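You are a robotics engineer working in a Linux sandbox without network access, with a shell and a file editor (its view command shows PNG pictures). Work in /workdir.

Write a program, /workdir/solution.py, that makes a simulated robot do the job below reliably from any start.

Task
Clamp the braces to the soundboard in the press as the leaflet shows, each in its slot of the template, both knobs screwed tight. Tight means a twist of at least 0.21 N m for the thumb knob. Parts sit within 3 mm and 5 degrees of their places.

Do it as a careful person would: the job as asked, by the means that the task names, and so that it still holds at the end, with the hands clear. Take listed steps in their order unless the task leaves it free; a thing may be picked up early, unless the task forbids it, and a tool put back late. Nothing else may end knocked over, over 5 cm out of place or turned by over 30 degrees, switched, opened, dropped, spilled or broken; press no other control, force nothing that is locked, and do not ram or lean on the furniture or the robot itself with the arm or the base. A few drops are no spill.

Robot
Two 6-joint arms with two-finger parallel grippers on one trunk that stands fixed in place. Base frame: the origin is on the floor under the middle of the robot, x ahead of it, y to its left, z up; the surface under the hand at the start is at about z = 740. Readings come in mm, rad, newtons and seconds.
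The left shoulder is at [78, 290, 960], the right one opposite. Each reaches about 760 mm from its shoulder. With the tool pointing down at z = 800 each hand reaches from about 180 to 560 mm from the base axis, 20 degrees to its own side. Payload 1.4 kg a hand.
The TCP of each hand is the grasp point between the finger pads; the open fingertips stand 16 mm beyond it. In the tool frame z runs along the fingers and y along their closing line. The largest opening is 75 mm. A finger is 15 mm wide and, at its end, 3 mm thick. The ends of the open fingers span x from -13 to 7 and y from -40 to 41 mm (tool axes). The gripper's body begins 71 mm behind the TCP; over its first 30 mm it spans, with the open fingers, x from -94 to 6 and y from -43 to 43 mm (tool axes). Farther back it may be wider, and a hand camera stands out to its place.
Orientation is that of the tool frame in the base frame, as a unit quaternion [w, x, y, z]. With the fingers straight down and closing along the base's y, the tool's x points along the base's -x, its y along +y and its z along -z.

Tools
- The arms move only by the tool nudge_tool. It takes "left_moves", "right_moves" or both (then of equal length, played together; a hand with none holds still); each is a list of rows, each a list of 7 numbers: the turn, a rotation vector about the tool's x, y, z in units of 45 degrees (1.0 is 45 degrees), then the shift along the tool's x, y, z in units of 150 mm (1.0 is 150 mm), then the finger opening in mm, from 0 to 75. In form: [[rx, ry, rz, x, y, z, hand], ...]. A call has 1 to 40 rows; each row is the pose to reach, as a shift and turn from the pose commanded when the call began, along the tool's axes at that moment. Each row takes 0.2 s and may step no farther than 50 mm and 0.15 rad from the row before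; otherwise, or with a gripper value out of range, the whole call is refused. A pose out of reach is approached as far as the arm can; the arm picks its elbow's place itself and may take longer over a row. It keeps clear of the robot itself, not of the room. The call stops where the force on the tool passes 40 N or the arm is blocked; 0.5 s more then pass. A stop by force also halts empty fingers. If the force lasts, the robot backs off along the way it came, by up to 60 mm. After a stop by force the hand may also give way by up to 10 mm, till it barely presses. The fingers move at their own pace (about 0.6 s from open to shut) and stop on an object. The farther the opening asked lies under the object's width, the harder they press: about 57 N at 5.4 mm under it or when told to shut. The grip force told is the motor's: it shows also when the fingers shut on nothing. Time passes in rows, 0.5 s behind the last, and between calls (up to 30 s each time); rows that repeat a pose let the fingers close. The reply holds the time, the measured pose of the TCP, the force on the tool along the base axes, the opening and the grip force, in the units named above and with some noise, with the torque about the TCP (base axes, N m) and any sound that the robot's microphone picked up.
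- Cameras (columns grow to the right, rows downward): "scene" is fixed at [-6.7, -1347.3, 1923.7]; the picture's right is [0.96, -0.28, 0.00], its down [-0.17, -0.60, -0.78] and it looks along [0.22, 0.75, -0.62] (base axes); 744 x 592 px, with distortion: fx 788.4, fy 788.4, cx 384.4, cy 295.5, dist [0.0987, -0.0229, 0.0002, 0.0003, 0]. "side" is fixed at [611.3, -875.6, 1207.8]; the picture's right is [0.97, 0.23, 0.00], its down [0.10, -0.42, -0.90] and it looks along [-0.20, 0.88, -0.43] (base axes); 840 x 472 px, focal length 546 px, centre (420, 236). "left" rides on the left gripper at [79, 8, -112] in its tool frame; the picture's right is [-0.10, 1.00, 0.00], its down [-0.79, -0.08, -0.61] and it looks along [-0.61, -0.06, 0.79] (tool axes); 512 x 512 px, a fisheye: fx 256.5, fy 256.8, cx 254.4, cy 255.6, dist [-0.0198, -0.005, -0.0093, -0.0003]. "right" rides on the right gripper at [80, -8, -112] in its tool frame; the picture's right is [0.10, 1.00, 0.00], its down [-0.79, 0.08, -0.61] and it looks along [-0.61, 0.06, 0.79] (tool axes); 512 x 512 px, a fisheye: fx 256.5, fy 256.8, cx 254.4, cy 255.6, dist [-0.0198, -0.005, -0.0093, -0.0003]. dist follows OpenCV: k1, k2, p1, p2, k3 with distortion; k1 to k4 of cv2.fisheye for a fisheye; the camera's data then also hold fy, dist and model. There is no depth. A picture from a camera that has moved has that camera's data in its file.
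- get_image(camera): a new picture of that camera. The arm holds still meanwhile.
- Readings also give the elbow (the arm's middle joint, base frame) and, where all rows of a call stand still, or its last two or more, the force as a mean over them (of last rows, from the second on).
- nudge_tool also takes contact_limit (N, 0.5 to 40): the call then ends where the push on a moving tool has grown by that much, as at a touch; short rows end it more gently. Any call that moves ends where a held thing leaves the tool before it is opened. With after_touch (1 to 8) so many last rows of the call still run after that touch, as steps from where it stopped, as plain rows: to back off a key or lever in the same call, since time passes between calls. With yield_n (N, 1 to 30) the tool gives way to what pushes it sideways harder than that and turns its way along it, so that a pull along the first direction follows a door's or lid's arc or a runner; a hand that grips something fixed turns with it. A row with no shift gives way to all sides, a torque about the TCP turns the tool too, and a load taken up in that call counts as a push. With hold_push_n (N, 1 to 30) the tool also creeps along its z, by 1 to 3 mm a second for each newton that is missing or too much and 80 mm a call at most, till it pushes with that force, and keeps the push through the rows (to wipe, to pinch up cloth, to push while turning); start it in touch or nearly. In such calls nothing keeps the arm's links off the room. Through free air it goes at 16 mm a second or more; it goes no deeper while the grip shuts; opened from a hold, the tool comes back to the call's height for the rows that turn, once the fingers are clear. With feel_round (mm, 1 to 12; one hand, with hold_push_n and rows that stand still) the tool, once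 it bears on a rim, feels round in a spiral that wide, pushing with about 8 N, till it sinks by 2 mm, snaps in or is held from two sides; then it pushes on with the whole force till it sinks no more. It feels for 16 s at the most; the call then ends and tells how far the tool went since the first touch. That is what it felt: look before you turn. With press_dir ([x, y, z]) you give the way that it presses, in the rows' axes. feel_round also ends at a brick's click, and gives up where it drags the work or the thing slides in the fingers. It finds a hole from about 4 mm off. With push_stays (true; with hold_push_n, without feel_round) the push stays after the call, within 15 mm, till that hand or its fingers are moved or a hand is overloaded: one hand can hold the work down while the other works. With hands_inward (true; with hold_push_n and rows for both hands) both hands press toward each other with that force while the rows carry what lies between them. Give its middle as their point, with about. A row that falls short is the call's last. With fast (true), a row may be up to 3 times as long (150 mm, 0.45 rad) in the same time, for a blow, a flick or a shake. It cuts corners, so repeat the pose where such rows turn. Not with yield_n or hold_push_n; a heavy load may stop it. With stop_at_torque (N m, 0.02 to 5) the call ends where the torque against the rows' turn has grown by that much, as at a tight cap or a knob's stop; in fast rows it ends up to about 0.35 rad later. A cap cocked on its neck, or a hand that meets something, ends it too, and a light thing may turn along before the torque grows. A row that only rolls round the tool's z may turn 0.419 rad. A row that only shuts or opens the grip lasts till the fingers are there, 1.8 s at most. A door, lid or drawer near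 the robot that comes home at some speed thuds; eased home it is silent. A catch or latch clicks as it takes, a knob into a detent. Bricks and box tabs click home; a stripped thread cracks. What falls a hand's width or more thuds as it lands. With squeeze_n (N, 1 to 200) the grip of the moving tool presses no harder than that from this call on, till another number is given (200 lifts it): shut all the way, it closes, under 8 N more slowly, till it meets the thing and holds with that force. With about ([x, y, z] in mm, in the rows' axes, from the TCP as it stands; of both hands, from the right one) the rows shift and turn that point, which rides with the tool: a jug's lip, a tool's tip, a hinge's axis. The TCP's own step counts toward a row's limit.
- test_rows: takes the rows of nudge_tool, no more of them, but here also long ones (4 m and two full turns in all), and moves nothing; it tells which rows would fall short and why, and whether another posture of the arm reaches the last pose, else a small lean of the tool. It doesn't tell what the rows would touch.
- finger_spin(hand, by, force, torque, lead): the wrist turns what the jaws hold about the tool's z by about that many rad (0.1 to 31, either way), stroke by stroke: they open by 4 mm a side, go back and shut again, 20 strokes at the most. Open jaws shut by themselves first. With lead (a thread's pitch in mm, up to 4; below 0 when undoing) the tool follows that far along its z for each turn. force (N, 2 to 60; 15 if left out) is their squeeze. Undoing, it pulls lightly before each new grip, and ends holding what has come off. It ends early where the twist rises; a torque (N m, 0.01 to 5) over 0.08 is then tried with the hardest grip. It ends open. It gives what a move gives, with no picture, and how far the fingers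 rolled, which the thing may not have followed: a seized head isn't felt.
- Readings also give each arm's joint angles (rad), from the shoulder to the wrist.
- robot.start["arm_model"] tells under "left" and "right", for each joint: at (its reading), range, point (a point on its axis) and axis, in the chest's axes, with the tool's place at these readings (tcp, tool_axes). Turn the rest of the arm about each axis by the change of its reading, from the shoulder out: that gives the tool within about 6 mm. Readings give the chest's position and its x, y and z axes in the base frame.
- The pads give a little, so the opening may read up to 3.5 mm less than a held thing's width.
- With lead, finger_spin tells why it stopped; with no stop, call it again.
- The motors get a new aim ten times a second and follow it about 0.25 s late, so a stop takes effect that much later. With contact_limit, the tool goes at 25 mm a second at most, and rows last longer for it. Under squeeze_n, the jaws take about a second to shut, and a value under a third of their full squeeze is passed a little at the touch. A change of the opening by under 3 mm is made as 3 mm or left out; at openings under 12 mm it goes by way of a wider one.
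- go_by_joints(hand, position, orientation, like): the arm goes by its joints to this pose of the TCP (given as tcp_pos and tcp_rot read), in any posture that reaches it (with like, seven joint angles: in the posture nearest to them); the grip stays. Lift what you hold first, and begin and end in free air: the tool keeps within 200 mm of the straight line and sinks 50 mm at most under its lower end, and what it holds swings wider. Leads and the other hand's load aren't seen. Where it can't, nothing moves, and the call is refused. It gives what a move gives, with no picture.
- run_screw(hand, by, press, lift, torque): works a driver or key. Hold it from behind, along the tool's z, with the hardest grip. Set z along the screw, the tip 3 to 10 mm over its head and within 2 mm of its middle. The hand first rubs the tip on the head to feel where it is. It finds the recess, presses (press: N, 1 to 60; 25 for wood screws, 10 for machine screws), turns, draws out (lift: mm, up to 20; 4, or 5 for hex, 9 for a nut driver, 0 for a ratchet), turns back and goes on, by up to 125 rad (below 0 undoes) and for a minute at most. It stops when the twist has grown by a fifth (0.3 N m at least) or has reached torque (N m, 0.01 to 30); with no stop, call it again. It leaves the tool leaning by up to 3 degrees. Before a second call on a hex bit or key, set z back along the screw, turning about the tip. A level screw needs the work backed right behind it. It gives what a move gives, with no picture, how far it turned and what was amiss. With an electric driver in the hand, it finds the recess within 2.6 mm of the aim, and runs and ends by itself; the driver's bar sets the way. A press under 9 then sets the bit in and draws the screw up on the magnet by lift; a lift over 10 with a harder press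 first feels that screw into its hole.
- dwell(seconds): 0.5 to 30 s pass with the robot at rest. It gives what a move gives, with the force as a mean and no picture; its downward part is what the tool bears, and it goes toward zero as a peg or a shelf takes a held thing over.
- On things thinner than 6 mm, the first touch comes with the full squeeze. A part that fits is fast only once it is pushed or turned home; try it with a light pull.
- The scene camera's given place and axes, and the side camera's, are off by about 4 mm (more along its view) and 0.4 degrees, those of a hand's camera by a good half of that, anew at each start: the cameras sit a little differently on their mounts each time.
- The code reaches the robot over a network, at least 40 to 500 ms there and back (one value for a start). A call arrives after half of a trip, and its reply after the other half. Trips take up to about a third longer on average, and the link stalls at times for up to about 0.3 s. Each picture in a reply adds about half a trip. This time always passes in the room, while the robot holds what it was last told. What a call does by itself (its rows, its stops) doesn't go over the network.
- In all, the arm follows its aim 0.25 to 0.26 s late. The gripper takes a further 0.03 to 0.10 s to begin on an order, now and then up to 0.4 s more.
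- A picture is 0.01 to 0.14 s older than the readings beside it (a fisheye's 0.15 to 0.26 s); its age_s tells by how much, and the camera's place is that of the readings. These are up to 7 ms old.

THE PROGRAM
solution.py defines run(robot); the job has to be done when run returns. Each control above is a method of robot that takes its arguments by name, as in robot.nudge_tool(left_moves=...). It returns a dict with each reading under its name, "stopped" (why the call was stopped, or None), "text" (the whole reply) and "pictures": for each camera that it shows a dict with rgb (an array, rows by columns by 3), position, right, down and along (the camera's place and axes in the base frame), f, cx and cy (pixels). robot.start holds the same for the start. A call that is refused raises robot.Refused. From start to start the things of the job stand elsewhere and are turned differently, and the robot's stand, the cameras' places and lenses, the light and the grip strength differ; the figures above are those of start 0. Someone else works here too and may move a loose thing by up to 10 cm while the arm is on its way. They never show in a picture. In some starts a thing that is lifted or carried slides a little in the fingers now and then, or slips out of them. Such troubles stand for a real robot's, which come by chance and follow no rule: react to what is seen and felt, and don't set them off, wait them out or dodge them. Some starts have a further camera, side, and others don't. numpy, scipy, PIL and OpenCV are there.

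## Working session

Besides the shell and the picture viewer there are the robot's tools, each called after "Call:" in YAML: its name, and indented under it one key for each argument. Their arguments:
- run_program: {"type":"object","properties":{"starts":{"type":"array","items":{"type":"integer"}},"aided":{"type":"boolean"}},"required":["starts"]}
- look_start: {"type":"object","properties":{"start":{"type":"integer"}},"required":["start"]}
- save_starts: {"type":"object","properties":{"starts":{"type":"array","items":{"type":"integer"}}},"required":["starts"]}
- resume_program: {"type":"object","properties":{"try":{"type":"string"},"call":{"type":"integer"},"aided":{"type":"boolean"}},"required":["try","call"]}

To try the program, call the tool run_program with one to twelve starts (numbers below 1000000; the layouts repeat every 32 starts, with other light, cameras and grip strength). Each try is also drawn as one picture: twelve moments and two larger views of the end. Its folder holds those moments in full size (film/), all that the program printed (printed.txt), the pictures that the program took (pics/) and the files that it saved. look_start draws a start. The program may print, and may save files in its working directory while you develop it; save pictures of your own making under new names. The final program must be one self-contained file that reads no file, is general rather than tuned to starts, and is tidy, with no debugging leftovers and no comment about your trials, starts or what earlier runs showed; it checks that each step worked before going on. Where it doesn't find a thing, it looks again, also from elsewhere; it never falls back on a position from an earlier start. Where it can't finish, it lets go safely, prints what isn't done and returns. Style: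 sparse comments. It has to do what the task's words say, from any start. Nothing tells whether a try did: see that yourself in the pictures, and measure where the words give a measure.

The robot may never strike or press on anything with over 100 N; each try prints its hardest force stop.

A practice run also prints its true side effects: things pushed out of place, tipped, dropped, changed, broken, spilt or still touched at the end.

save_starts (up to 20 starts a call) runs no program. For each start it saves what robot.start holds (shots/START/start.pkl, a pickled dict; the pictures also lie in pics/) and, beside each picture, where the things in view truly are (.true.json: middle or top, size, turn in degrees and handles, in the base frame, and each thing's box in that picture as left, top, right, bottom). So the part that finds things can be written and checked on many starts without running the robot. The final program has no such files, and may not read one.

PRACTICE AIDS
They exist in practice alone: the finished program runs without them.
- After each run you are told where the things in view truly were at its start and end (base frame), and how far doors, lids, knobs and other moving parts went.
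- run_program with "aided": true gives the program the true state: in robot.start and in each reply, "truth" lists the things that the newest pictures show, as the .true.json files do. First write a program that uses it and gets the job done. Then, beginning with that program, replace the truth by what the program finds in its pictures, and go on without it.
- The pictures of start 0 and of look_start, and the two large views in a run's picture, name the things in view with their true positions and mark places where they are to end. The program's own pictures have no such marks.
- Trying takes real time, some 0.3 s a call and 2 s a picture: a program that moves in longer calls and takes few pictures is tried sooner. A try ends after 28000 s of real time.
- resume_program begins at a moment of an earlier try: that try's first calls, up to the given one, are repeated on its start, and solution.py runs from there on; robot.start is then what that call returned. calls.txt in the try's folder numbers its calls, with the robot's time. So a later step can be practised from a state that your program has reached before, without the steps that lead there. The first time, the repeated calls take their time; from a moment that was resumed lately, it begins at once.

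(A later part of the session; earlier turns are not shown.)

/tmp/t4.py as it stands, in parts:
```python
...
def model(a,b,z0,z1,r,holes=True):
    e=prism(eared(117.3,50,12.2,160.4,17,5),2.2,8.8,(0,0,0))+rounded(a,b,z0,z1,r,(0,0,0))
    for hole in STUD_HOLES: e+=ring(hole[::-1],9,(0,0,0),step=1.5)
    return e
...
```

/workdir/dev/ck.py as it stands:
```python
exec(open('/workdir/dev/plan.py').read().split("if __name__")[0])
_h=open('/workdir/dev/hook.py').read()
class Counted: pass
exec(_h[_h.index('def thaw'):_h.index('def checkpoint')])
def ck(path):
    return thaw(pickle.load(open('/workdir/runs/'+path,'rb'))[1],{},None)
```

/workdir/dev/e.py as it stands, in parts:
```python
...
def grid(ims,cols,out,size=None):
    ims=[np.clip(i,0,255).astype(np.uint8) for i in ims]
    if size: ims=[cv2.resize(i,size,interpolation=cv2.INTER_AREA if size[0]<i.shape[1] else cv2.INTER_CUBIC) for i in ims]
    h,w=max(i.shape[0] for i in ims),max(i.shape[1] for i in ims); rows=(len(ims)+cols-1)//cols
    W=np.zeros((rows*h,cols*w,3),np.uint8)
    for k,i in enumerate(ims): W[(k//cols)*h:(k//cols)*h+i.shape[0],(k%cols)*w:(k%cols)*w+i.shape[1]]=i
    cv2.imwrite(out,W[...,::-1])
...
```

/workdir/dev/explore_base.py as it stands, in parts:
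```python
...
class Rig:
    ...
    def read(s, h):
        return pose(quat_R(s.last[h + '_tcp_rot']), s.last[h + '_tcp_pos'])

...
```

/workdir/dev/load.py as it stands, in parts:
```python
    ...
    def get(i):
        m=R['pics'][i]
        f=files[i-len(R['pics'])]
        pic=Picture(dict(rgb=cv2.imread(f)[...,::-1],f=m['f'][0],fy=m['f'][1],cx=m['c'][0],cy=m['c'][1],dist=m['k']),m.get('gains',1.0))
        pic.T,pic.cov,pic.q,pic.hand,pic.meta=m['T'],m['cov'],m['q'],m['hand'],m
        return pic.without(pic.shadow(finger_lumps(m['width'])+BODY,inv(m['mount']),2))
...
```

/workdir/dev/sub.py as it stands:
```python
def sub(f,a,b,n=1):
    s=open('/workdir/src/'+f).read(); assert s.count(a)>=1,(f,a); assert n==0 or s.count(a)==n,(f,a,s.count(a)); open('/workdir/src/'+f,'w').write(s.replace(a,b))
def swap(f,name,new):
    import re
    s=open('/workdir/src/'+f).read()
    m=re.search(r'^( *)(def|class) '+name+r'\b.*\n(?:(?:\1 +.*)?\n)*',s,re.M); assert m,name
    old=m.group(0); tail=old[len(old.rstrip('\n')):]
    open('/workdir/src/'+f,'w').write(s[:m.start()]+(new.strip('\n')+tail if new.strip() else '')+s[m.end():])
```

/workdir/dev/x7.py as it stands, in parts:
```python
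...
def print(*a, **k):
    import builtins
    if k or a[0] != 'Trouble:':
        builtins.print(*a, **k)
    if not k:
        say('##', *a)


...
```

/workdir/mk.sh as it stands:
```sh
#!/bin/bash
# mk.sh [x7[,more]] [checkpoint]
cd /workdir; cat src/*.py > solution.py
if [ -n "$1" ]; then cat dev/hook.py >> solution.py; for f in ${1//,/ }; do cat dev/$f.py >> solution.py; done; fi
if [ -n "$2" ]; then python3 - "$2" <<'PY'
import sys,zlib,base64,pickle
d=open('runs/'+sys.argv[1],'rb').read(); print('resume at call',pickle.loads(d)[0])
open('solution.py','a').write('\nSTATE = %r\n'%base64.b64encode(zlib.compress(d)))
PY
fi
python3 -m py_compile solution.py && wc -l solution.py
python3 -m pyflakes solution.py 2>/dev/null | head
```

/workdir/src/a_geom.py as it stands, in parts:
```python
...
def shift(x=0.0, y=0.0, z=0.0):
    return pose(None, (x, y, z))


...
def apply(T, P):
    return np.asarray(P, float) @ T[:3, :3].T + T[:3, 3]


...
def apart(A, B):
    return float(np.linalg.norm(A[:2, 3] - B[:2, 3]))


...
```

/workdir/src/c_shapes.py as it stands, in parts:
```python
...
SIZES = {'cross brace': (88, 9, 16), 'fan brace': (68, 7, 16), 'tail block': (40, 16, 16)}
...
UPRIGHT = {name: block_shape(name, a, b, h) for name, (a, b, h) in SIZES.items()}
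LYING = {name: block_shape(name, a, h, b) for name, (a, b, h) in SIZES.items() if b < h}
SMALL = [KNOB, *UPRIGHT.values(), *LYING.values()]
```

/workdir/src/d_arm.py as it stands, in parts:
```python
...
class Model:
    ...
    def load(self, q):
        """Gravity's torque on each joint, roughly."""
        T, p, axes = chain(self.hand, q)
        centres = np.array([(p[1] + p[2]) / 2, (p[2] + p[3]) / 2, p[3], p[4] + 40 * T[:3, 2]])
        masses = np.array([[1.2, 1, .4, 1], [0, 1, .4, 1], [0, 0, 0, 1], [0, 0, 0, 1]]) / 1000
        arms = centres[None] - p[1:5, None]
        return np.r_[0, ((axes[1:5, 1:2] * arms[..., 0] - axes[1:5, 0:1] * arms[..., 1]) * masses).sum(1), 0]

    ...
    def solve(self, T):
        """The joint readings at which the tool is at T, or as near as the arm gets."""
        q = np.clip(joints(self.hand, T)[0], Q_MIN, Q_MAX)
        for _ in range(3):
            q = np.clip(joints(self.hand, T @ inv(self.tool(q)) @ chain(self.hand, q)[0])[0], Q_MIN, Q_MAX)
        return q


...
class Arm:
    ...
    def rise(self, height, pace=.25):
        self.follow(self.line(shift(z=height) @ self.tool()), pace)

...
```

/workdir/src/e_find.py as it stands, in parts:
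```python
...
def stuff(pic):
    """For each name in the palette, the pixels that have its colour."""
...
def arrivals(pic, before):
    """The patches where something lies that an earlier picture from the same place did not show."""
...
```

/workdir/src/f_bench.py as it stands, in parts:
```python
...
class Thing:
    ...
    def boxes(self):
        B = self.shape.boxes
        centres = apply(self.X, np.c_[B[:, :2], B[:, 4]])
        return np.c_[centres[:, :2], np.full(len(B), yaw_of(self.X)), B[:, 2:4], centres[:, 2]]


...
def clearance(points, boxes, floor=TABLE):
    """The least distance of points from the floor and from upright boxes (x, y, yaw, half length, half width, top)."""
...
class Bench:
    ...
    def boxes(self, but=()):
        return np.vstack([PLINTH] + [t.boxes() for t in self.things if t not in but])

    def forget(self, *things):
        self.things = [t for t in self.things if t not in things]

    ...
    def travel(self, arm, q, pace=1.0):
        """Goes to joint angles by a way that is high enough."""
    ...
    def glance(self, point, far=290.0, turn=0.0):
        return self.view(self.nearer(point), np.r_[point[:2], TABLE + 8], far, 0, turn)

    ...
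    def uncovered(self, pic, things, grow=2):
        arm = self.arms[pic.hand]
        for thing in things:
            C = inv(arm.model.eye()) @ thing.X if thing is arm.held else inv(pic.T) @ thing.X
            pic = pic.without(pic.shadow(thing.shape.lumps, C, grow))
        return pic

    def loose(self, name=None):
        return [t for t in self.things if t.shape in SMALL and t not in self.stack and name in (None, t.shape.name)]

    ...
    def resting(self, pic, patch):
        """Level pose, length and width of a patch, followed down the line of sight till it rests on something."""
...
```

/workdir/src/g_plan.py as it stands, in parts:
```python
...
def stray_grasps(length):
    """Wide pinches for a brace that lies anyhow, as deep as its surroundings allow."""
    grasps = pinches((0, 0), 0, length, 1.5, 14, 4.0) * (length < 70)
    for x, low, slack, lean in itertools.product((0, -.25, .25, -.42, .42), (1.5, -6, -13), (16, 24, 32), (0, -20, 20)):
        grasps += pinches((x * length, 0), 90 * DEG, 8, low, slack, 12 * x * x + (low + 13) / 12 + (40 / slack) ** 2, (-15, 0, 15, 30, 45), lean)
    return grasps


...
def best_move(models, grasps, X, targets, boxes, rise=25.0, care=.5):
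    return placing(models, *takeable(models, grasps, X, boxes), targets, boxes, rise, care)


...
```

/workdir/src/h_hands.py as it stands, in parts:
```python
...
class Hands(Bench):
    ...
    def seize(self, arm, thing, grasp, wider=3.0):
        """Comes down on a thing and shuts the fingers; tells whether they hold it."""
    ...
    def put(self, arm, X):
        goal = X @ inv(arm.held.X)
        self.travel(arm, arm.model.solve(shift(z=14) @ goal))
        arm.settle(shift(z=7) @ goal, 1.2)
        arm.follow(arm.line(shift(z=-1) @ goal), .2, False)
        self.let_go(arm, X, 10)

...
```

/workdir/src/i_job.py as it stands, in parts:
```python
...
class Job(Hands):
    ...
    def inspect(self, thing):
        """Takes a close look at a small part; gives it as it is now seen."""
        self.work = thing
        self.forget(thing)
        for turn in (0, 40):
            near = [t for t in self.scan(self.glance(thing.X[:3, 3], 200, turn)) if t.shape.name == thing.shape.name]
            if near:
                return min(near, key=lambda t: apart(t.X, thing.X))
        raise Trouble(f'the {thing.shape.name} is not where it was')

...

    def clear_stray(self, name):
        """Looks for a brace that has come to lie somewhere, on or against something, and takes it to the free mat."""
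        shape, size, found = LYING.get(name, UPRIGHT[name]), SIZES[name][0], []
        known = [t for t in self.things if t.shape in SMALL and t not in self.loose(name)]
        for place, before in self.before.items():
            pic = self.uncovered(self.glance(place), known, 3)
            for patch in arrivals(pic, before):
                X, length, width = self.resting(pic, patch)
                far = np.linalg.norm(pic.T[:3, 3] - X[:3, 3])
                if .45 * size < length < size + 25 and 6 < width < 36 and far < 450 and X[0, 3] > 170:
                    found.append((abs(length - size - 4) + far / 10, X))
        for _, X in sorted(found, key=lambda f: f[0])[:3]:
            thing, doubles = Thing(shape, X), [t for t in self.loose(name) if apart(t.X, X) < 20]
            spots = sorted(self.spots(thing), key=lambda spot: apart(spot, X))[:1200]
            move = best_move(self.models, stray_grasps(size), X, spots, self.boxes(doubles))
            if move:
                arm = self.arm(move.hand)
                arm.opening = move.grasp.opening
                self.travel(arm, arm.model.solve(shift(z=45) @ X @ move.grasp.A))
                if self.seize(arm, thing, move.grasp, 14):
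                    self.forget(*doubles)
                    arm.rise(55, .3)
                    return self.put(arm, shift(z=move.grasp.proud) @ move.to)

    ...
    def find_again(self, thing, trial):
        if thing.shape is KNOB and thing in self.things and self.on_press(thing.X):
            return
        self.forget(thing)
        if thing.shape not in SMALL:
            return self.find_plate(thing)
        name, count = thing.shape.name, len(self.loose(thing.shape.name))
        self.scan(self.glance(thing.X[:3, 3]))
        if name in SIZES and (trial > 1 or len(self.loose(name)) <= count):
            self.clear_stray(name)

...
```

Call:
run_program:
  starts: [3,5,9,13,16,17,19,22]
  aided: true

```text
start 3: the program ran to its end; ended at 1827 s after 1015 calls; force stops 0; side effects: none; picture: runs/047_start3/film.png
truly, at the start (base frame, mm): spruce soundboard middle [548.0, 189.0, 765.0], turned -176.0 degrees; orange template middle [460.0, -369.0, 767.0], turned 180.0 degrees; cross brace middle [393.0, -644.0, 748.0], turned -123.0 degrees; cross brace middle [307.0, -350.0, 748.0], turned 102.0 degrees; tail block middle [275.0, -480.0, 748.0], turned -100.0 degrees; fan brace middle [679.0, -385.0, 748.0], turned 24.0 degrees; fan brace middle [520.0, -441.0, 748.0], turned -7.0 degrees; fan brace middle [605.0, -583.0, 748.0], turned -141.0 degrees; clear caul middle [352.0, -107.0, 757.0], turned -89.0 degrees; thumb knob middle [315.0, 230.0, 748.0], turned 57.0 degrees; thumb knob middle [352.0, 366.0, 748.0], turned 32.0 degrees; template rest middle [445.0, -368.0, 752.0], turned -90.0 degrees; brace holder middle [454.0, -502.0, 743.0], turned -90.0 degrees; press base middle [535.0, -110.0, 774.0], turned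 -90.0 degrees; soundboard rest middle [533.0, 188.0, 752.0], turned -86.0 degrees
truly, at the end (base frame, mm): spruce soundboard middle [535.0, -110.0, 765.0], turned -90.0 degrees; orange template middle [535.0, -110.0, 770.0], turned -90.0 degrees; cross brace middle [318.0, -384.0, 748.0], turned -59.0 degrees; cross brace middle [535.0, -22.0, 774.0], turned 180.0 degrees; tail block middle [534.0, -209.0, 774.0], turned 0.0 degrees; fan brace middle [535.0, -155.0, 774.0], turned -90.0 degrees; fan brace middle [569.0, -155.0, 774.0], turned 97.0 degrees; fan brace middle [501.0, -154.0, 774.0], turned -97.0 degrees; clear caul middle [352.0, -107.0, 757.0], turned -89.0 degrees; thumb knob middle [315.0, 230.0, 748.0], turned 57.0 degrees; thumb knob middle [352.0, 366.0, 748.0], turned 32.0 degrees; brace holder middle [454.0, -502.0, 743.0], turned -90.0 degrees; template rest middle [445.0, -368.0, 752.0], turned -90.0 degrees
left: [] real 1226

start 5: the program ran to its end; ended at 2524 s after 1167 calls; force stops 0; side effects: none; picture: runs/047_start5/film.png
truly, at the start (base frame, mm): spruce soundboard middle [540.0, 373.0, 765.0], turned 179.0 degrees; orange template middle [464.0, -202.0, 767.0], turned -180.0 degrees; cross brace middle [420.0, -296.0, 748.0], turned 6.0 degrees; cross brace middle [557.0, -489.0, 748.0], turned -129.0 degrees; tail block middle [712.0, -337.0, 748.0], turned 11.0 degrees; fan brace middle [650.0, -159.0, 748.0], turned -88.0 degrees; fan brace middle [549.0, -413.0, 743.0], turned 14.0 degrees; fan brace middle [392.0, -448.0, 748.0], turned 170.0 degrees; clear caul middle [358.0, 38.0, 757.0], turned -94.0 degrees; thumb knob middle [317.0, 381.0, 748.0], turned -120.0 degrees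; thumb knob middle [345.0, 264.0, 748.0], turned 141.0 degrees; press base middle [535.0, 40.0, 774.0], turned -90.0 degrees; brace holder middle [454.0, -352.0, 743.0], turned -90.0 degrees; template rest middle [449.0, -201.0, 752.0], turned -90.0 degrees; soundboard rest middle [525.0, 373.0, 752.0], turned -91.0 degrees
truly, at the end (base frame, mm): spruce soundboard middle [535.0, 39.0, 765.0], turned -90.0 degrees; orange template middle [535.0, 40.0, 770.0], turned -90.0 degrees; cross brace middle [534.0, 128.0, 774.0], turned 180.0 degrees; cross brace middle [535.0, 50.0, 774.0], turned 0.0 degrees; tail block middle [535.0, -60.0, 774.0], turned 0.0 degrees; fan brace middle [569.0, -5.0, 774.0], turned -83.0 degrees; fan brace middle [535.0, -5.0, 774.0], turned 90.0 degrees; fan brace middle [501.0, -5.0, 774.0], turned 83.0 degrees; clear caul middle [358.0, 38.0, 757.0], turned -94.0 degrees; thumb knob middle [317.0, 381.0, 748.0], turned -120.0 degrees; thumb knob middle [345.0, 264.0, 748.0], turned 141.0 degrees; brace holder middle [454.0, -352.0, 743.0], turned -90.0 degrees; template rest middle [375.0, -257.0, 752.0], turned -99.0 degrees; soundboard rest middle [525.0, 373.0, 752.0], turned -91.0 degrees
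left: [] real 1548

start 9: the program ran to its end; ended at 1950 s after 1004 calls; force stops 0; side effects: none; picture: runs/047_start9/film.png
truly, at the start (base frame, mm): spruce soundboard middle [478.0, 330.0, 765.0], turned 176.0 degrees; orange template middle [460.0, -219.0, 767.0], turned 180.0 degrees; cross brace middle [308.0, -213.0, 748.0], turned -40.0 degrees; cross brace middle [509.0, -295.0, 748.0], turned -167.0 degrees; tail block middle [418.0, -481.0, 748.0], turned -163.0 degrees; fan brace middle [623.0, -160.0, 748.0], turned -37.0 degrees; fan brace middle [645.0, -456.0, 748.0], turned 174.0 degrees; fan brace middle [662.0, -342.0, 748.0], turned -114.0 degrees; clear caul middle [343.0, 25.0, 757.0], turned -88.0 degrees; thumb knob middle [517.0, 487.0, 748.0], turned 131.0 degrees; thumb knob middle [293.0, 242.0, 748.0], turned 99.0 degrees; soundboard rest middle [463.0, 331.0, 752.0], turned -94.0 degrees; brace holder middle [454.0, -352.0, 743.0], turned -90.0 degrees; template rest middle [445.0, -218.0, 752.0], turned -90.0 degrees
truly, at the end (base frame, mm): spruce soundboard middle [535.0, 39.0, 765.0], turned -90.0 degrees; orange template middle [535.0, 39.0, 770.0], turned -90.0 degrees; cross brace middle [534.0, 127.0, 774.0], turned 0.0 degrees; cross brace middle [535.0, 49.0, 774.0], turned 0.0 degrees; tail block middle [534.0, -60.0, 774.0], turned 180.0 degrees; fan brace middle [501.0, -5.0, 774.0], turned 83.0 degrees; fan brace middle [534.0, -5.0, 774.0], turned -90.0 degrees; fan brace middle [569.0, -5.0, 774.0], turned -83.0 degrees; clear caul middle [343.0, 25.0, 757.0], turned -88.0 degrees; thumb knob middle [517.0, 487.0, 748.0], turned 131.0 degrees; thumb knob middle [293.0,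 242.0, 748.0], turned 99.0 degrees; template rest middle [367.0, -296.0, 757.0], turned -102.0 degrees; brace holder middle [454.0, -352.0, 743.0], turned -90.0 degrees; soundboard rest middle [464.0, 331.0, 752.0], turned -94.0 degrees
left: [] real 1277

start 13: the program ran to its end; ended at 1881 s after 994 calls; force stops 0; side effects: none; picture: runs/047_start13/film.png
truly, at the start (base frame, mm): spruce soundboard middle [505.0, 266.0, 765.0], turned -178.0 degrees; orange template middle [510.0, -269.0, 767.0], turned 180.0 degrees; cross brace middle [652.0, -300.0, 748.0], turned 81.0 degrees; cross brace middle [481.0, -533.0, 748.0], turned -37.0 degrees; tail block middle [355.0, -488.0, 748.0], turned -89.0 degrees; fan brace middle [715.0, -429.0, 748.0], turned -100.0 degrees; fan brace middle [517.0, -423.0, 752.0], turned 0.0 degrees; fan brace middle [712.0, -261.0, 748.0], turned -42.0 degrees; clear caul middle [389.0, -31.0, 757.0], turned -90.0 degrees; thumb knob middle [651.0, 396.0, 748.0], turned 118.0 degrees; thumb knob middle [534.0, 376.0, 748.0], turned 45.0 degrees; soundboard rest middle [490.0, 265.0, 752.0], turned -88.0 degrees; brace holder middle [504.0, -402.0, 743.0], turned -90.0 degrees; template rest middle [495.0, -268.0, 752.0], turned -90.0 degrees
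truly, at the end (base frame, mm): spruce soundboard middle [585.0, -10.0, 765.0], turned -90.0 degrees; orange template middle [585.0, -10.0, 770.0], turned -90.0 degrees; cross brace middle [585.0, 78.0, 774.0], turned 0.0 degrees; cross brace middle [585.0, 0.0, 774.0], turned 0.0 degrees; tail block middle [586.0, -110.0, 774.0], turned 0.0 degrees; fan brace middle [619.0, -55.0, 774.0], turned -83.0 degrees; fan brace middle [551.0, -55.0, 774.0], turned 84.0 degrees; fan brace middle [585.0, -54.0, 774.0], turned -90.0 degrees; clear caul middle [389.0, -31.0, 757.0], turned -90.0 degrees; thumb knob middle [651.0, 396.0, 748.0], turned 118.0 degrees; thumb knob middle [534.0, 376.0, 748.0], turned 45.0 degrees; brace holder middle [504.0, -402.0, 743.0], turned -90.0 degrees; template rest middle [494.0, -273.0, 752.0], turned -87.0 degrees; soundboard rest middle [490.0, 265.0, 752.0], turned -88.0 degrees
left: [] real 1251

start 16: the program ran to its end; ended at 1558 s after 857 calls; force stops 0; side effects: none; picture: runs/047_start16/film.png
truly, at the start (base frame, mm): spruce soundboard middle [522.0, 282.0, 765.0], turned 174.0 degrees; orange template middle [440.0, -278.0, 767.0], turned 177.0 degrees; cross brace middle [459.0, -562.0, 748.0], turned 20.0 degrees; cross brace middle [515.0, -216.0, 748.0], turned 179.0 degrees; tail block middle [646.0, -497.0, 748.0], turned 115.0 degrees; fan brace middle [456.0, -495.0, 748.0], turned -173.0 degrees; fan brace middle [749.0, -224.0, 748.0], turned 61.0 degrees; fan brace middle [368.0, -482.0, 748.0], turned 51.0 degrees; clear caul middle [337.0, -6.0, 757.0], turned -91.0 degrees; thumb knob middle [542.0, 431.0, 748.0], turned 0.0 degrees; thumb knob middle [384.0, 475.0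, 748.0], turned 61.0 degrees; brace holder middle [454.0, -402.0, 743.0], turned -90.0 degrees; soundboard rest middle [507.0, 283.0, 752.0], turned -96.0 degrees; template rest middle [425.0, -277.0, 752.0], turned -93.0 degrees
truly, at the end (base frame, mm): spruce soundboard middle [535.0, -11.0, 765.0], turned -90.0 degrees; orange template middle [535.0, -10.0, 770.0], turned -90.0 degrees; cross brace middle [535.0, 0.0, 774.0], turned 0.0 degrees; cross brace middle [534.0, 78.0, 774.0], turned 0.0 degrees; tail block middle [535.0, -109.0, 774.0], turned 180.0 degrees; fan brace middle [568.0, -55.0, 774.0], turned -83.0 degrees; fan brace middle [534.0, -55.0, 774.0], turned -90.0 degrees; fan brace middle [501.0, -54.0, 774.0], turned -97.0 degrees; clear caul middle [337.0, -6.0, 757.0], turned -91.0 degrees; thumb knob middle [542.0, 431.0, 748.0], turned 0.0 degrees; thumb knob middle [384.0, 475.0, 748.0], turned 61.0 degrees; brace holder middle [454.0, -402.0, 743.0], turned -90.0 degrees; template rest middle [425.0, -277.0, 752.0], turned -93.0 degrees; soundboard rest middle [507.0, 283.0, 752.0], turned -96.0 degrees
left: [] real 1068

start 17: the program ran to its end; ended at 1597 s after 862 calls; force stops 0; side effects: none; picture: runs/047_start17/film.png
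truly, at the start (base frame, mm): spruce soundboard middle [485.0, 300.0, 765.0], turned 173.0 degrees; orange template middle [517.0, -271.0, 767.0], turned 176.0 degrees; cross brace middle [410.0, -379.0, 752.0], turned -3.0 degrees; cross brace middle [533.0, -202.0, 748.0], turned -10.0 degrees; tail block middle [342.0, -301.0, 748.0], turned -84.0 degrees; fan brace middle [734.0, -400.0, 748.0], turned 70.0 degrees; fan brace middle [653.0, -524.0, 748.0], turned 11.0 degrees; fan brace middle [426.0, -538.0, 748.0], turned -53.0 degrees; clear caul middle [401.0, -16.0, 757.0], turned -93.0 degrees; thumb knob middle [676.0, 473.0, 748.0], turned -9.0 degrees; thumb knob middle [513.0, 489.0, 748.0], turned 3.0 degrees; soundboard rest middle [470.0, 302.0, 752.0], turned -97.0 degrees; brace holder middle [502.0, -405.0, 743.0], turned -93.0 degrees; press base middle [585.0, -10.0, 774.0], turned -90.0 degrees; template rest middle [502.0, -270.0, 752.0], turned -94.0 degrees
truly, at the end (base frame, mm): spruce soundboard middle [585.0, -11.0, 765.0], turned -90.0 degrees; orange template middle [585.0, -10.0, 770.0], turned -90.0 degrees; cross brace middle [585.0, 1.0, 774.0], turned 0.0 degrees; cross brace middle [584.0, 78.0, 774.0], turned 0.0 degrees; tail block middle [585.0, -109.0, 774.0], turned 0.0 degrees; fan brace middle [585.0, -54.0, 774.0], turned 91.0 degrees; fan brace middle [551.0, -54.0, 774.0], turned 83.0 degrees; fan brace middle [618.0, -55.0, 774.0], turned -83.0 degrees; clear caul middle [401.0, -16.0, 757.0], turned -93.0 degrees; thumb knob middle [676.0, 473.0, 748.0], turned -9.0 degrees; thumb knob middle [513.0, 489.0, 748.0], turned 3.0 degrees; brace holder middle [502.0, -405.0, 743.0], turned -93.0 degrees; soundboard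 rest middle [471.0, 302.0, 752.0], turned -97.0 degrees; template rest middle [500.0, -270.0, 752.0], turned -93.0 degrees
left: [] real 1067

start 19: the program ran to its end; ended at 2382 s after 1285 calls; force stops 0; side effects: none; picture: runs/047_start19/film.png
truly, at the start (base frame, mm): spruce soundboard middle [418.0, 219.0, 765.0], turned 179.0 degrees; orange template middle [449.0, -311.0, 767.0], turned 179.0 degrees; cross brace middle [414.0, -568.0, 748.0], turned 97.0 degrees; cross brace middle [332.0, -526.0, 748.0], turned -155.0 degrees; tail block middle [593.0, -280.0, 748.0], turned -98.0 degrees; fan brace middle [578.0, -555.0, 748.0], turned -46.0 degrees; fan brace middle [499.0, -582.0, 748.0], turned -86.0 degrees; fan brace middle [612.0, -375.0, 748.0], turned 169.0 degrees; clear caul middle [341.0, -57.0, 757.0], turned -92.0 degrees; thumb knob middle [356.0, 142.0, 748.0], turned 128.0 degrees; thumb knob middle [410.0, 408.0, 748.0], turned -104.0 degrees; template rest middle [434.0, -311.0, 752.0], turned -91.0 degrees; soundboard rest middle [403.0, 219.0, 752.0], turned -91.0 degrees; press base middle [535.0, -60.0, 774.0], turned -90.0 degrees; brace holder middle [454.0, -452.0, 743.0], turned -90.0 degrees
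truly, at the end (base frame, mm): spruce soundboard middle [535.0, -60.0, 765.0], turned -90.0 degrees; orange template middle [535.0, -60.0, 770.0], turned -90.0 degrees; cross brace middle [323.0, -535.0, 748.0], turned 139.0 degrees; cross brace middle [320.0, -348.0, 748.0], turned 99.0 degrees; tail block middle [535.0, -160.0, 774.0], turned 180.0 degrees; fan brace middle [501.0, -105.0, 774.0], turned 83.0 degrees; fan brace middle [569.0, -105.0, 774.0], turned -83.0 degrees; fan brace middle [535.0, -105.0, 774.0], turned 90.0 degrees; clear caul middle [341.0, -57.0, 757.0], turned -92.0 degrees; thumb knob middle [356.0, 142.0, 748.0], turned 128.0 degrees; thumb knob middle [410.0, 408.0, 748.0], turned -104.0 degrees; brace holder middle [454.0, -452.0, 743.0], turned -90.0 degrees; template rest middle [434.0, -311.0, 752.0], turned -91.0 degrees; soundboard rest middle [403.0, 219.0, 752.0], turned -91.0 degrees
left: [] real 1554

start 22: the program ran to its end; ended at 1367 s after 808 calls; force stops 0; side effects: none; picture: runs/047_start22/film.png
truly, at the start (base frame, mm): spruce soundboard middle [469.0, 363.0, 765.0], turned -177.0 degrees; orange template middle [469.0, -213.0, 767.0], turned 180.0 degrees; cross brace middle [360.0, -331.0, 752.0], turned 0.0 degrees; cross brace middle [310.0, -481.0, 748.0], turned -128.0 degrees; tail block middle [286.0, -163.0, 748.0], turned -173.0 degrees; fan brace middle [478.0, -298.0, 748.0], turned -170.0 degrees; fan brace middle [483.0, -463.0, 748.0], turned 29.0 degrees; fan brace middle [705.0, -389.0, 748.0], turned 52.0 degrees; clear caul middle [367.0, 46.0, 757.0], turned -88.0 degrees; thumb knob middle [391.0, 519.0, 748.0], turned -140.0 degrees; thumb knob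 middle [701.0, 283.0, 748.0], turned -120.0 degrees; press base middle [535.0, 40.0, 774.0], turned -90.0 degrees; brace holder middle [454.0, -352.0, 743.0], turned -90.0 degrees; soundboard rest middle [454.0, 362.0, 752.0], turned -87.0 degrees; template rest middle [454.0, -213.0, 752.0], turned -90.0 degrees
truly, at the end (base frame, mm): spruce soundboard middle [535.0, 40.0, 765.0], turned -90.0 degrees; orange template middle [535.0, 40.0, 770.0], turned -90.0 degrees; cross brace middle [535.0, 128.0, 774.0], turned 180.0 degrees; cross brace middle [534.0, 50.0, 774.0], turned 0.0 degrees; tail block middle [534.0, -59.0, 774.0], turned 180.0 degrees; fan brace middle [569.0, -5.0, 774.0], turned -83.0 degrees; fan brace middle [534.0, -4.0, 774.0], turned 89.0 degrees; fan brace middle [501.0, -4.0, 774.0], turned -97.0 degrees; clear caul middle [367.0, 46.0, 757.0], turned -88.0 degrees; thumb knob middle [391.0, 519.0, 748.0], turned -140.0 degrees; thumb knob middle [701.0, 283.0, 748.0], turned -120.0 degrees; soundboard rest middle [454.0, 362.0, 752.0], turned -87.0 degrees; brace holder middle [454.0, -352.0, 743.0], turned -90.0 degrees; template rest middle [453.0, -209.0, 752.0], turned -93.0 degrees
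left: [] real 930
```

```bash
cd /workdir && python3 dev/drops.py 047 | sed 's/ is not where it was/ moved/g; s/cross brace/cross/g; s/fan brace/fan/g; s/tail block/tail/g; s/DROP //g; s/ z[0-9]*//g; s/ d[0-9]*\]/]/g' | grep '!\|==' | cut -c1-330; grep -h SEIZE runs/047*/log.txt | awk '{print $5}' | sort | uniq -c
```

```text
== 047_start13
   [c163 p51 cross 0.79 -> [652, -300, 748] t0] [c187 p56 cross 0.83 -> [360, -251, 744] t90] stood !fingers missed cross OK
   [c716 p189 fan b 0.41 -> [503, -203, 743] t90] !fan moved stood OK
== 047_start16
   [c164 p53 cross 0.27 -> [489, -214, 748] t0] [c188 p58 cross 1.00 -> [290, -189, 748] t0] !cross moved OK
   [c612 p180 fan b 0.30 -> [573, -186, 743] t90] !fan cannot be reached stood OK
== 047_start17
   !cross moved [c355 p104 cross 0.36 [c407 p121 cross 0.48 -> [360, -236, 748] t0] OK
== 047_start19
   [c314 p92 cross 0.83 [c363 p109 cross 0.52 -> [545, -285, 762] t160] !cross is not at its place OK
   !fan moved+ [c828 p230 fan b 0.81 -> [595, -309, 756] t96] !fan moved+ stood OK
== 047_start22
== 047_start3
   !cross moved [c422 p149 cross 0.62 [c471 p166 cross 0.33 -> [295, -402, 748] t0] OK
   [c852 p266 tail  0.27 -> [351, -468, 755] t0] [c870 p271 tail  0.45 -> [439, -413, 748] t0] !tail moved OK
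== 047_start5
   !held thing left tool+ OK
   !fan cannot be reached+ [c855 p220 fan b 0.50 -> [451, 221, 759] t85] !fan moved stood OK
== 047_start9
   [c824 p226 tail  0.45 -> [493, -410, 748] t0] [c843 p231 tail  0.77 -> [562, -191, 748] t0] !tail moved OK
      7 False
     47 True
```

```bash
cd /workdir && for s in 3 19; do echo == $s; grep "SEIZE\|##\|done\|proud cross\|stood" runs/047_start$s/log.txt | sed -n '/finding the small/,/done fan brace 2/p' | sed 's/the left arm was stopped: \|the right arm was stopped: //' | cut -c1-200; done
```

```text
== 3
[339s c168 p57] done finding the small parts real 230
[368s c183 p60] ## Trouble: test drop of the cross brace at 0.37, [ 309. -356.  797.]
[400s c201 p65] ## Trouble: test drop of the cross brace at 0.72, [ 388. -653.  800.]
[476s c247 p82]    SEIZE True 8.9 tip [ 413. -303.  744.] low 1.5 tilt 0 open 40 [([592, -255, 772], -30, 0), ([416, -298, 748], 116, 0)]
[552s c287 p91] proud cross brace 0.2 [0.94, 0.94] [([592, -255, 772], -30, 0), ([535, -21, 774], 180, 0)]
[552s c287 p91] done cross brace 1 real 358
[692s c374 p132] ## Trouble: the cross brace is not where it was
[771s c419 p149]    SEIZE True 13.2 tip [ 589. -260.  770.] low 1.5 tilt 30 open 40 [([593, -253, 772], -29, 0), ([535, -21, 774], 180, 0)]
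[779s c422 p149] ## Trouble: test drop of the cross brace at 0.62, [ 589. -260.  818.]
[861s c468 p166]    SEIZE True 8.2 tip [ 488. -311.  745.] low 1.5 tilt 15 open 40 [([472, -295, 748], -25, 1), ([535, -21, 774], 180, 0)]
[868s c471 p166] ## Trouble: test drop of the cross brace at 0.33, [ 469. -302.  797.]
[955s c520 p183]    SEIZE True 8.2 tip [ 465. -308.  743.] low 1.5 tilt 0 open 40 [([469, -302, 748], -36, 0), ([535, -21, 774], 180, 0)]
[1023s c561 p192] proud cross brace 0.3 [0.97, 0.97] [([535, -99, 774], 0, 0), ([535, -21, 774], 180, 0)]
[1023s c561 p192] done cross brace 2 real 666
[1049s c574 p195] ## Trouble: test drop of the fan brace at 0.26, [ 517. -450.  797.]
[1106s c609 p206] done fan brace 1 real 723
[1146s c626 p209] ## Trouble: test drop of the fan brace at 0.58, [ 600. -594.  798.]
[1217s c669 p226]    SEIZE True 67.0 tip [ 626. -410.  746.] low 1.5 tilt 35 open 75.0 [([679, -385, 748], 24, 0), ([568, -154, 774], 97, 0), ([629, -400, 744], -117, 90)]
[1339s c737 p238] done fan brace 2 real 878
== 19
[320s c173 p53] done finding the small parts real 214
[353s c188 p56] ## Trouble: test drop of the cross brace at 0.53, [ 338. -528.  800.]
[386s c207 p61] ## Trouble: test drop of the cross brace at 0.84, [ 422. -572.  799.]
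[466s c252 p78]    SEIZE True 12.0 tip [ 584. -153.  780.] low 1.5 tilt 30 open 40 [([587, -156, 781], 156, 0), ([515, -365, 748], -122, 180)]
[560s c302 p89] proud cross brace -0.5 [0.94, 1.0] [([534, 28, 774], 180, 180)]
[560s c302 p89] done cross brace 1 real 357
[582s c314 p92] ## Trouble: test drop of the cross brace at 0.83, [ 429. -373.  795.]
[663s c360 p109]    SEIZE True 8.4 tip [ 567. -167.  779.] low 1.5 tilt 30 open 40 [([539, -169, 781], -177, 0), ([534, 28, 774], 180, 180)]
[670s c363 p109] ## Trouble: test drop of the cross brace at 0.52, [ 546. -168.  828.]
[745s c406 p126]    SEIZE True 7.8 tip [533.  32. 782.] low 1.5 tilt 45 open 40 [([545, -285, 762], 164, 160), ([535, 29, 774], 180, 180)]
[828s c454 p137] ## Trouble: the cross brace is not at its place
[912s c500 p154]    SEIZE True 12.0 tip [535. -46. 780.] low 1.5 tilt 30 open 40 [([545, -285, 762], 164, 160), ([535, -49, 774], 180, 180)]
[986s c542 p163] proud cross brace -0.6 [0.9, 0.98] [([545, -285, 762], 164, 160), ([534, -49, 774], 180, 180)]
[986s c542 p163] done cross brace 2 real 652
[1017s c557 p166] ## Trouble: test drop of the fan brace at 0.36, [ 503. -582.  796.]
[1094s c601 p177] done fan brace 1 real 727
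[1118s c612 p180] ## Trouble: test drop of the fan brace at 0.63, [ 583. -556.  799.]
[1259s c683 p193] stood 16 [([595, -309, 756], 108, 96), ([570, -104, 774], -83, 0), ([419, 135, 748], 40, 0)]
[1428s c764 p207] done fan brace 2 real 959
```

```bash
cd /workdir && for s in 5 9; do echo == $s; grep "SEIZE\|##\|done" runs/047_start$s/log.txt | sed -n '/finding the small/,$p' | sed 's/the left arm was stopped: \|the right arm was stopped: //' | cut -c1-170; done
```

```text
== 5
[416s c198 p58] done finding the small parts real 259
[466s c217 p61] ## Trouble: test drop of the cross brace at 0.55, [ 544. -504.  799.]
[512s c238 p66] ## Trouble: test drop of the cross brace at 0.86, [ 413. -304.  796.]
[608s c285 p83]    SEIZE True 15.4 tip [ 493. -345.  749.] low 1.5 tilt 0 open 40 [([328, -174, 748], 78, 0), ([503, -335, 752], -63, 90)]
[705s c330 p92] done cross brace 1 real 433
[792s c368 p98] ## Trouble: test drop of the cross brace at 0.61, [ 289. -251.  796.]
[839s c390 p104] ## Trouble: test drop of the cross brace at 0.38, [ 374. -139.  797.]
[937s c438 p121]    SEIZE True 15.4 tip [ 333. -135.  751.] low 1.5 tilt 0 open 40 [([536, 129, 774], 180, 0), ([340, -131, 753], -137, 92)]
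[1183s c540 p140] done cross brace 2 real 739
[1216s c553 p143] ## Trouble: test drop of the fan brace at 0.28, [ 378. -457.  796.]
[1310s c598 p160]    SEIZE True 15.1 tip [ 463. -432.  746.] low 1.5 tilt 15 open 40 [([650, -159, 748], -88, 0), ([549, -413, 743], 14, 90), ([475, -422, 744], 176, 90)]
[1403s c644 p170] done fan brace 1 real 884
[1482s c679 p176] ## Trouble: test drop of the fan brace at 0.88, [ 288. -249.  796.]
[1715s c782 p197] done fan brace 2 real 1086
[1730s c787 p199] ## Trouble: the fan brace cannot be reached
[1750s c798 p203] ## Trouble: the fan brace cannot be reached
[1847s c846 p220]    SEIZE False 74.5 tip [536. 138. 777.] low 1.5 tilt -5 open 75.0 [([569, -5, 774], -83, 0), ([534, -5, 774], 90, 0), ([432, 56, 743], -94, 90)]
[1863s c852 p220]    SEIZE True 66.9 tip [430.  49. 746.] low 1.5 tilt 35 open 75.0 [([569, -5, 774], -83, 0), ([534, -5, 774], 90, 0), ([433, 56, 744], -94, 90)]
[1873s c855 p220] ## Trouble: test drop of the fan brace at 0.50, [429.  50. 795.]
[1970s c901 p237]    SEIZE True 13.7 tip [ 376. -208.  753.] low 1.5 tilt 0 open 40 [([569, -5, 774], -83, 0), ([534, -5, 774], 90, 0), ([451, 221, 759], -78, 85)]
[1998s c915 p239] ## Trouble: the fan brace is not where it was
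[2092s c960 p256]    SEIZE True 15.7 tip [448. 214. 754.] low -13 tilt 0 open 40 [([569, -5, 774], -83, 0), ([535, -5, 774], 90, 0), ([445, 223, 759], -75, 83)]
[2262s c1041 p272] done fan brace 3 real 1411
[2294s c1055 p275] ## Trouble: test drop of the tail block at 0.25, [ 702. -352.  796.]
[2338s c1076 p280] ## Trouble: test drop of the tail block at 0.96, [ 694. -323.  796.]
[2428s c1119 p297]    SEIZE True 15.4 tip [ 592. -115.  769.] low 1.5 tilt 30 open 40 [([596, -105, 772], 6, 0)]
[2516s c1164 p307] done tail block 1 real 1546
[2524s c1167 p307] ## left: [] real 1548
== 9
[280s c149 p51] done finding the small parts real 187
[314s c164 p54] ## Trouble: test drop of the cross brace at 0.67, [ 502. -297.  796.]
[396s c209 p71]    SEIZE False 39.9 tip [ 468. -222.  746.] low -6 tilt 15 open 40 [([308, -213, 748], -40, 0), ([470, -216, 764], -172, 11)]
[420s c220 p74] ## Trouble: test drop of the cross brace at 0.67, [ 304. -213.  795.]
[504s c266 p91]    SEIZE False 39.9 tip [ 464. -219.  747.] low -6 tilt 15 open 40 [([311, -226, 744], -67, 90), ([469, -214, 756], -164, 0)]
[515s c271 p91]    SEIZE True 12.0 tip [ 465. -214.  755.] low 1.5 tilt 15 open 40 [([311, -226, 744], -67, 90), ([469, -213, 756], -164, 0)]
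[686s c359 p110] done cross brace 1 real 438
[712s c371 p113] ## Trouble: test drop of the cross brace at 0.37, [ 323. -440.  798.]
[752s c392 p119] ## Trouble: test drop of the cross brace at 0.39, [ 354. -420.  798.]
[839s c440 p136]    SEIZE True 15.5 tip [ 345. -351.  749.] low 1.5 tilt 0 open 40 [([534, 127, 774], 0, 0), ([351, -349, 752], -129, 91)]
[1007s c524 p153] done cross brace 2 real 652
[1043s c540 p156] ## Trouble: test drop of the fan brace at 0.43, [ 617. -160.  794.]
[1108s c577 p167] done fan brace 1 real 719
[1138s c590 p170] ## Trouble: test drop of the fan brace at 0.79, [ 642. -458.  797.]
[1224s c636 p187]    SEIZE True 15.2 tip [ 362. -269.  751.] low 1.5 tilt 30 open 40 [([588, -134, 743], 3, 90), ([627, -147, 743], -141, 90), ([569, -5, 774], -83, 0)]
[1430s c740 p207] done fan brace 2 real 928
[1488s c759 p210] ## Trouble: test drop of the fan brace at 0.98, [ 578. -136.  802.]
[1585s c811 p223] done fan brace 3 real 1051
[1612s c824 p226] ## Trouble: test drop of the tail block at 0.45, [ 410. -484.  800.]
[1647s c843 p231] ## Trouble: test drop of the tail block at 0.77, [ 486. -413.  799.]
[1729s c888 p248]    SEIZE False 53.8 tip [541. 144. 777.] low 1.5 tilt 25 open 54 [([562, -191, 748], 176, 0)]
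[1754s c897 p248]    SEIZE True 15.5 tip [ 369. -181.  750.] low -13 tilt 0 open 40 [([562, -191, 748], 176, 0)]
[1781s c911 p250] ## Trouble: the tail block is not where it was
[1869s c959 p267]    SEIZE True 15.3 tip [ 555. -191.  744.] low 1.5 tilt 15 open 40 [([562, -189, 748], 178, 0)]
[1942s c1001 p278] done tail block 1 real 1274
[1950s c1004 p278] ## left: [] real 1277
```

```bash
cd /workdir && python3 - <<'EOF'
exec(open('dev/sub.py').read())
swap('i_job.py','clear_stray','''    def strays(self, lost):
        """Poses of the things that have newly come to lie on the table and may be the lost brace, the likeliest first."""
        name, found = lost.shape.name, []
        size, known = SIZES[name][0], [t for t in self.things if t.shape in SMALL and t not in self.loose(name)]
        fixtures = np.vstack([t.boxes() for t in known] + [rest.boxes()[:2] for rest in self.rests.values()])
        for place, before in self.before.items():
            pic = self.uncovered(self.glance(place), known, 3)
            for patch in arrivals(pic, before):
                X, length, width = self.resting(pic, patch)
                far, ends = np.linalg.norm(pic.T[:3, 3] - X[:3, 3]), apply(X, np.outer([1, -1], [.4 * length, 0, 0]))
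                fringe = any(all(clearance(end[None], box[None], 0) < 10 for end in ends) for box in fixtures)
                if .45 * size < length < size + 25 and 6 < width < 36 and far < 450 and X[0, 3] > 170 and not fringe:
                    found.append((abs(length - size - 4) + far / 10 + apart(X, lost.X) / 12 - 25 * stuff(pic)[name][patch > 0].mean(), X))
        return [X for _, X in sorted(found, key=lambda f: f[0])]

    def clear_stray(self, lost):
        """Takes a brace that lies anyhow, on or against something, to the free mat."""
        name = lost.shape.name
        for X in self.strays(lost)[:2]:
            thing, doubles = Thing(LYING.get(name, UPRIGHT[name]), X), [t for t in self.loose(name) if apart(t.X, X) < 20]
            spots = sorted(self.spots(thing), key=lambda spot: apart(spot, X))[:1200]
            move = best_move(self.models, stray_grasps(SIZES[name][0]), X, spots, self.boxes(doubles))
            if move:
                arm = self.arm(move.hand)
                arm.opening = move.grasp.opening
                self.travel(arm, arm.model.solve(shift(z=45) @ X @ move.grasp.A))
                if self.seize(arm, thing, move.grasp, 10):
                    self.forget(*doubles)
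                    arm.rise(55, .3)
                    return self.put(arm, shift(z=move.grasp.proud) @ move.to)
''')
sub('i_job.py','self.clear_stray(name)','self.clear_stray(thing)')
EOF
./mk.sh x7; cat > /tmp/t.py <<'EOF'
exec(open('/workdir/dev/st.py').read())
for run,k,p0,name,lost in (('047_start19',6,110,'cross brace',(546,-168)),('047_start5',9,204,'fan brace',(432,56)),('047_start5',9,221,'fan brace',(429,50)),('047_start9',10,232,'tail block',(486,-413))):
    b=ck(f'{run}/ck_{k}.pkl'); R,get=load(run); it=iter(range(p0+2,p0+17))
    b.glance=lambda place: get(next(it))
    print(run,[X[:3,3].round() for X in b.strays(Thing(UPRIGHT[name],shift(*lost)))[:4]])
EOF
python3 /tmp/t.py
```

```text
2243 solution.py
047_start19 [array([ 551., -286.,  740.]), array([ 549., -272.,  740.]), array([ 551., -283.,  740.]), array([ 193., -164.,  784.])]
047_start5 [array([430.,  49., 740.]), array([431.,  53., 740.]), array([428.,  51., 740.]), array([429.,  45., 740.])]
047_start5 [array([452., 214., 764.]), array([451., 216., 753.]), array([495., -23., 773.]), array([448., 222., 757.])]
047_start9 [array([571.,  15., 773.]), array([ 365., -253.,  764.]), array([540.,  23., 773.]), array([471.,   8., 773.])]
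```

```bash
cd /workdir && cat > /tmp/t.py <<'EOF'
exec(open('/workdir/dev/st.py').read())
run='047_start9'; b=ck(f'{run}/ck_10.pkl'); R,get=load(run); ims=[]
known=[t for t in b.things if t.shape in SMALL and t not in b.loose('tail block')]
for k,(place,before) in enumerate(b.before.items()):
    if k in (4,5,7,8,10,11):
        pic=b.uncovered(get(234+k),known,3); im=np.clip(pic.img*1.4,0,255).astype(np.uint8); im[pic.free==0]//=2
        for patch in arrivals(pic,before):
            cv2.drawContours(im,cv2.findContours(patch,0,1)[0],-1,(0,0,255),1)
        ims.append(im[::-1,::-1][170:].copy())
grid(ims,3,'/tmp/v.png')
EOF
python3 /tmp/t.py
```

```text
(no output)
```

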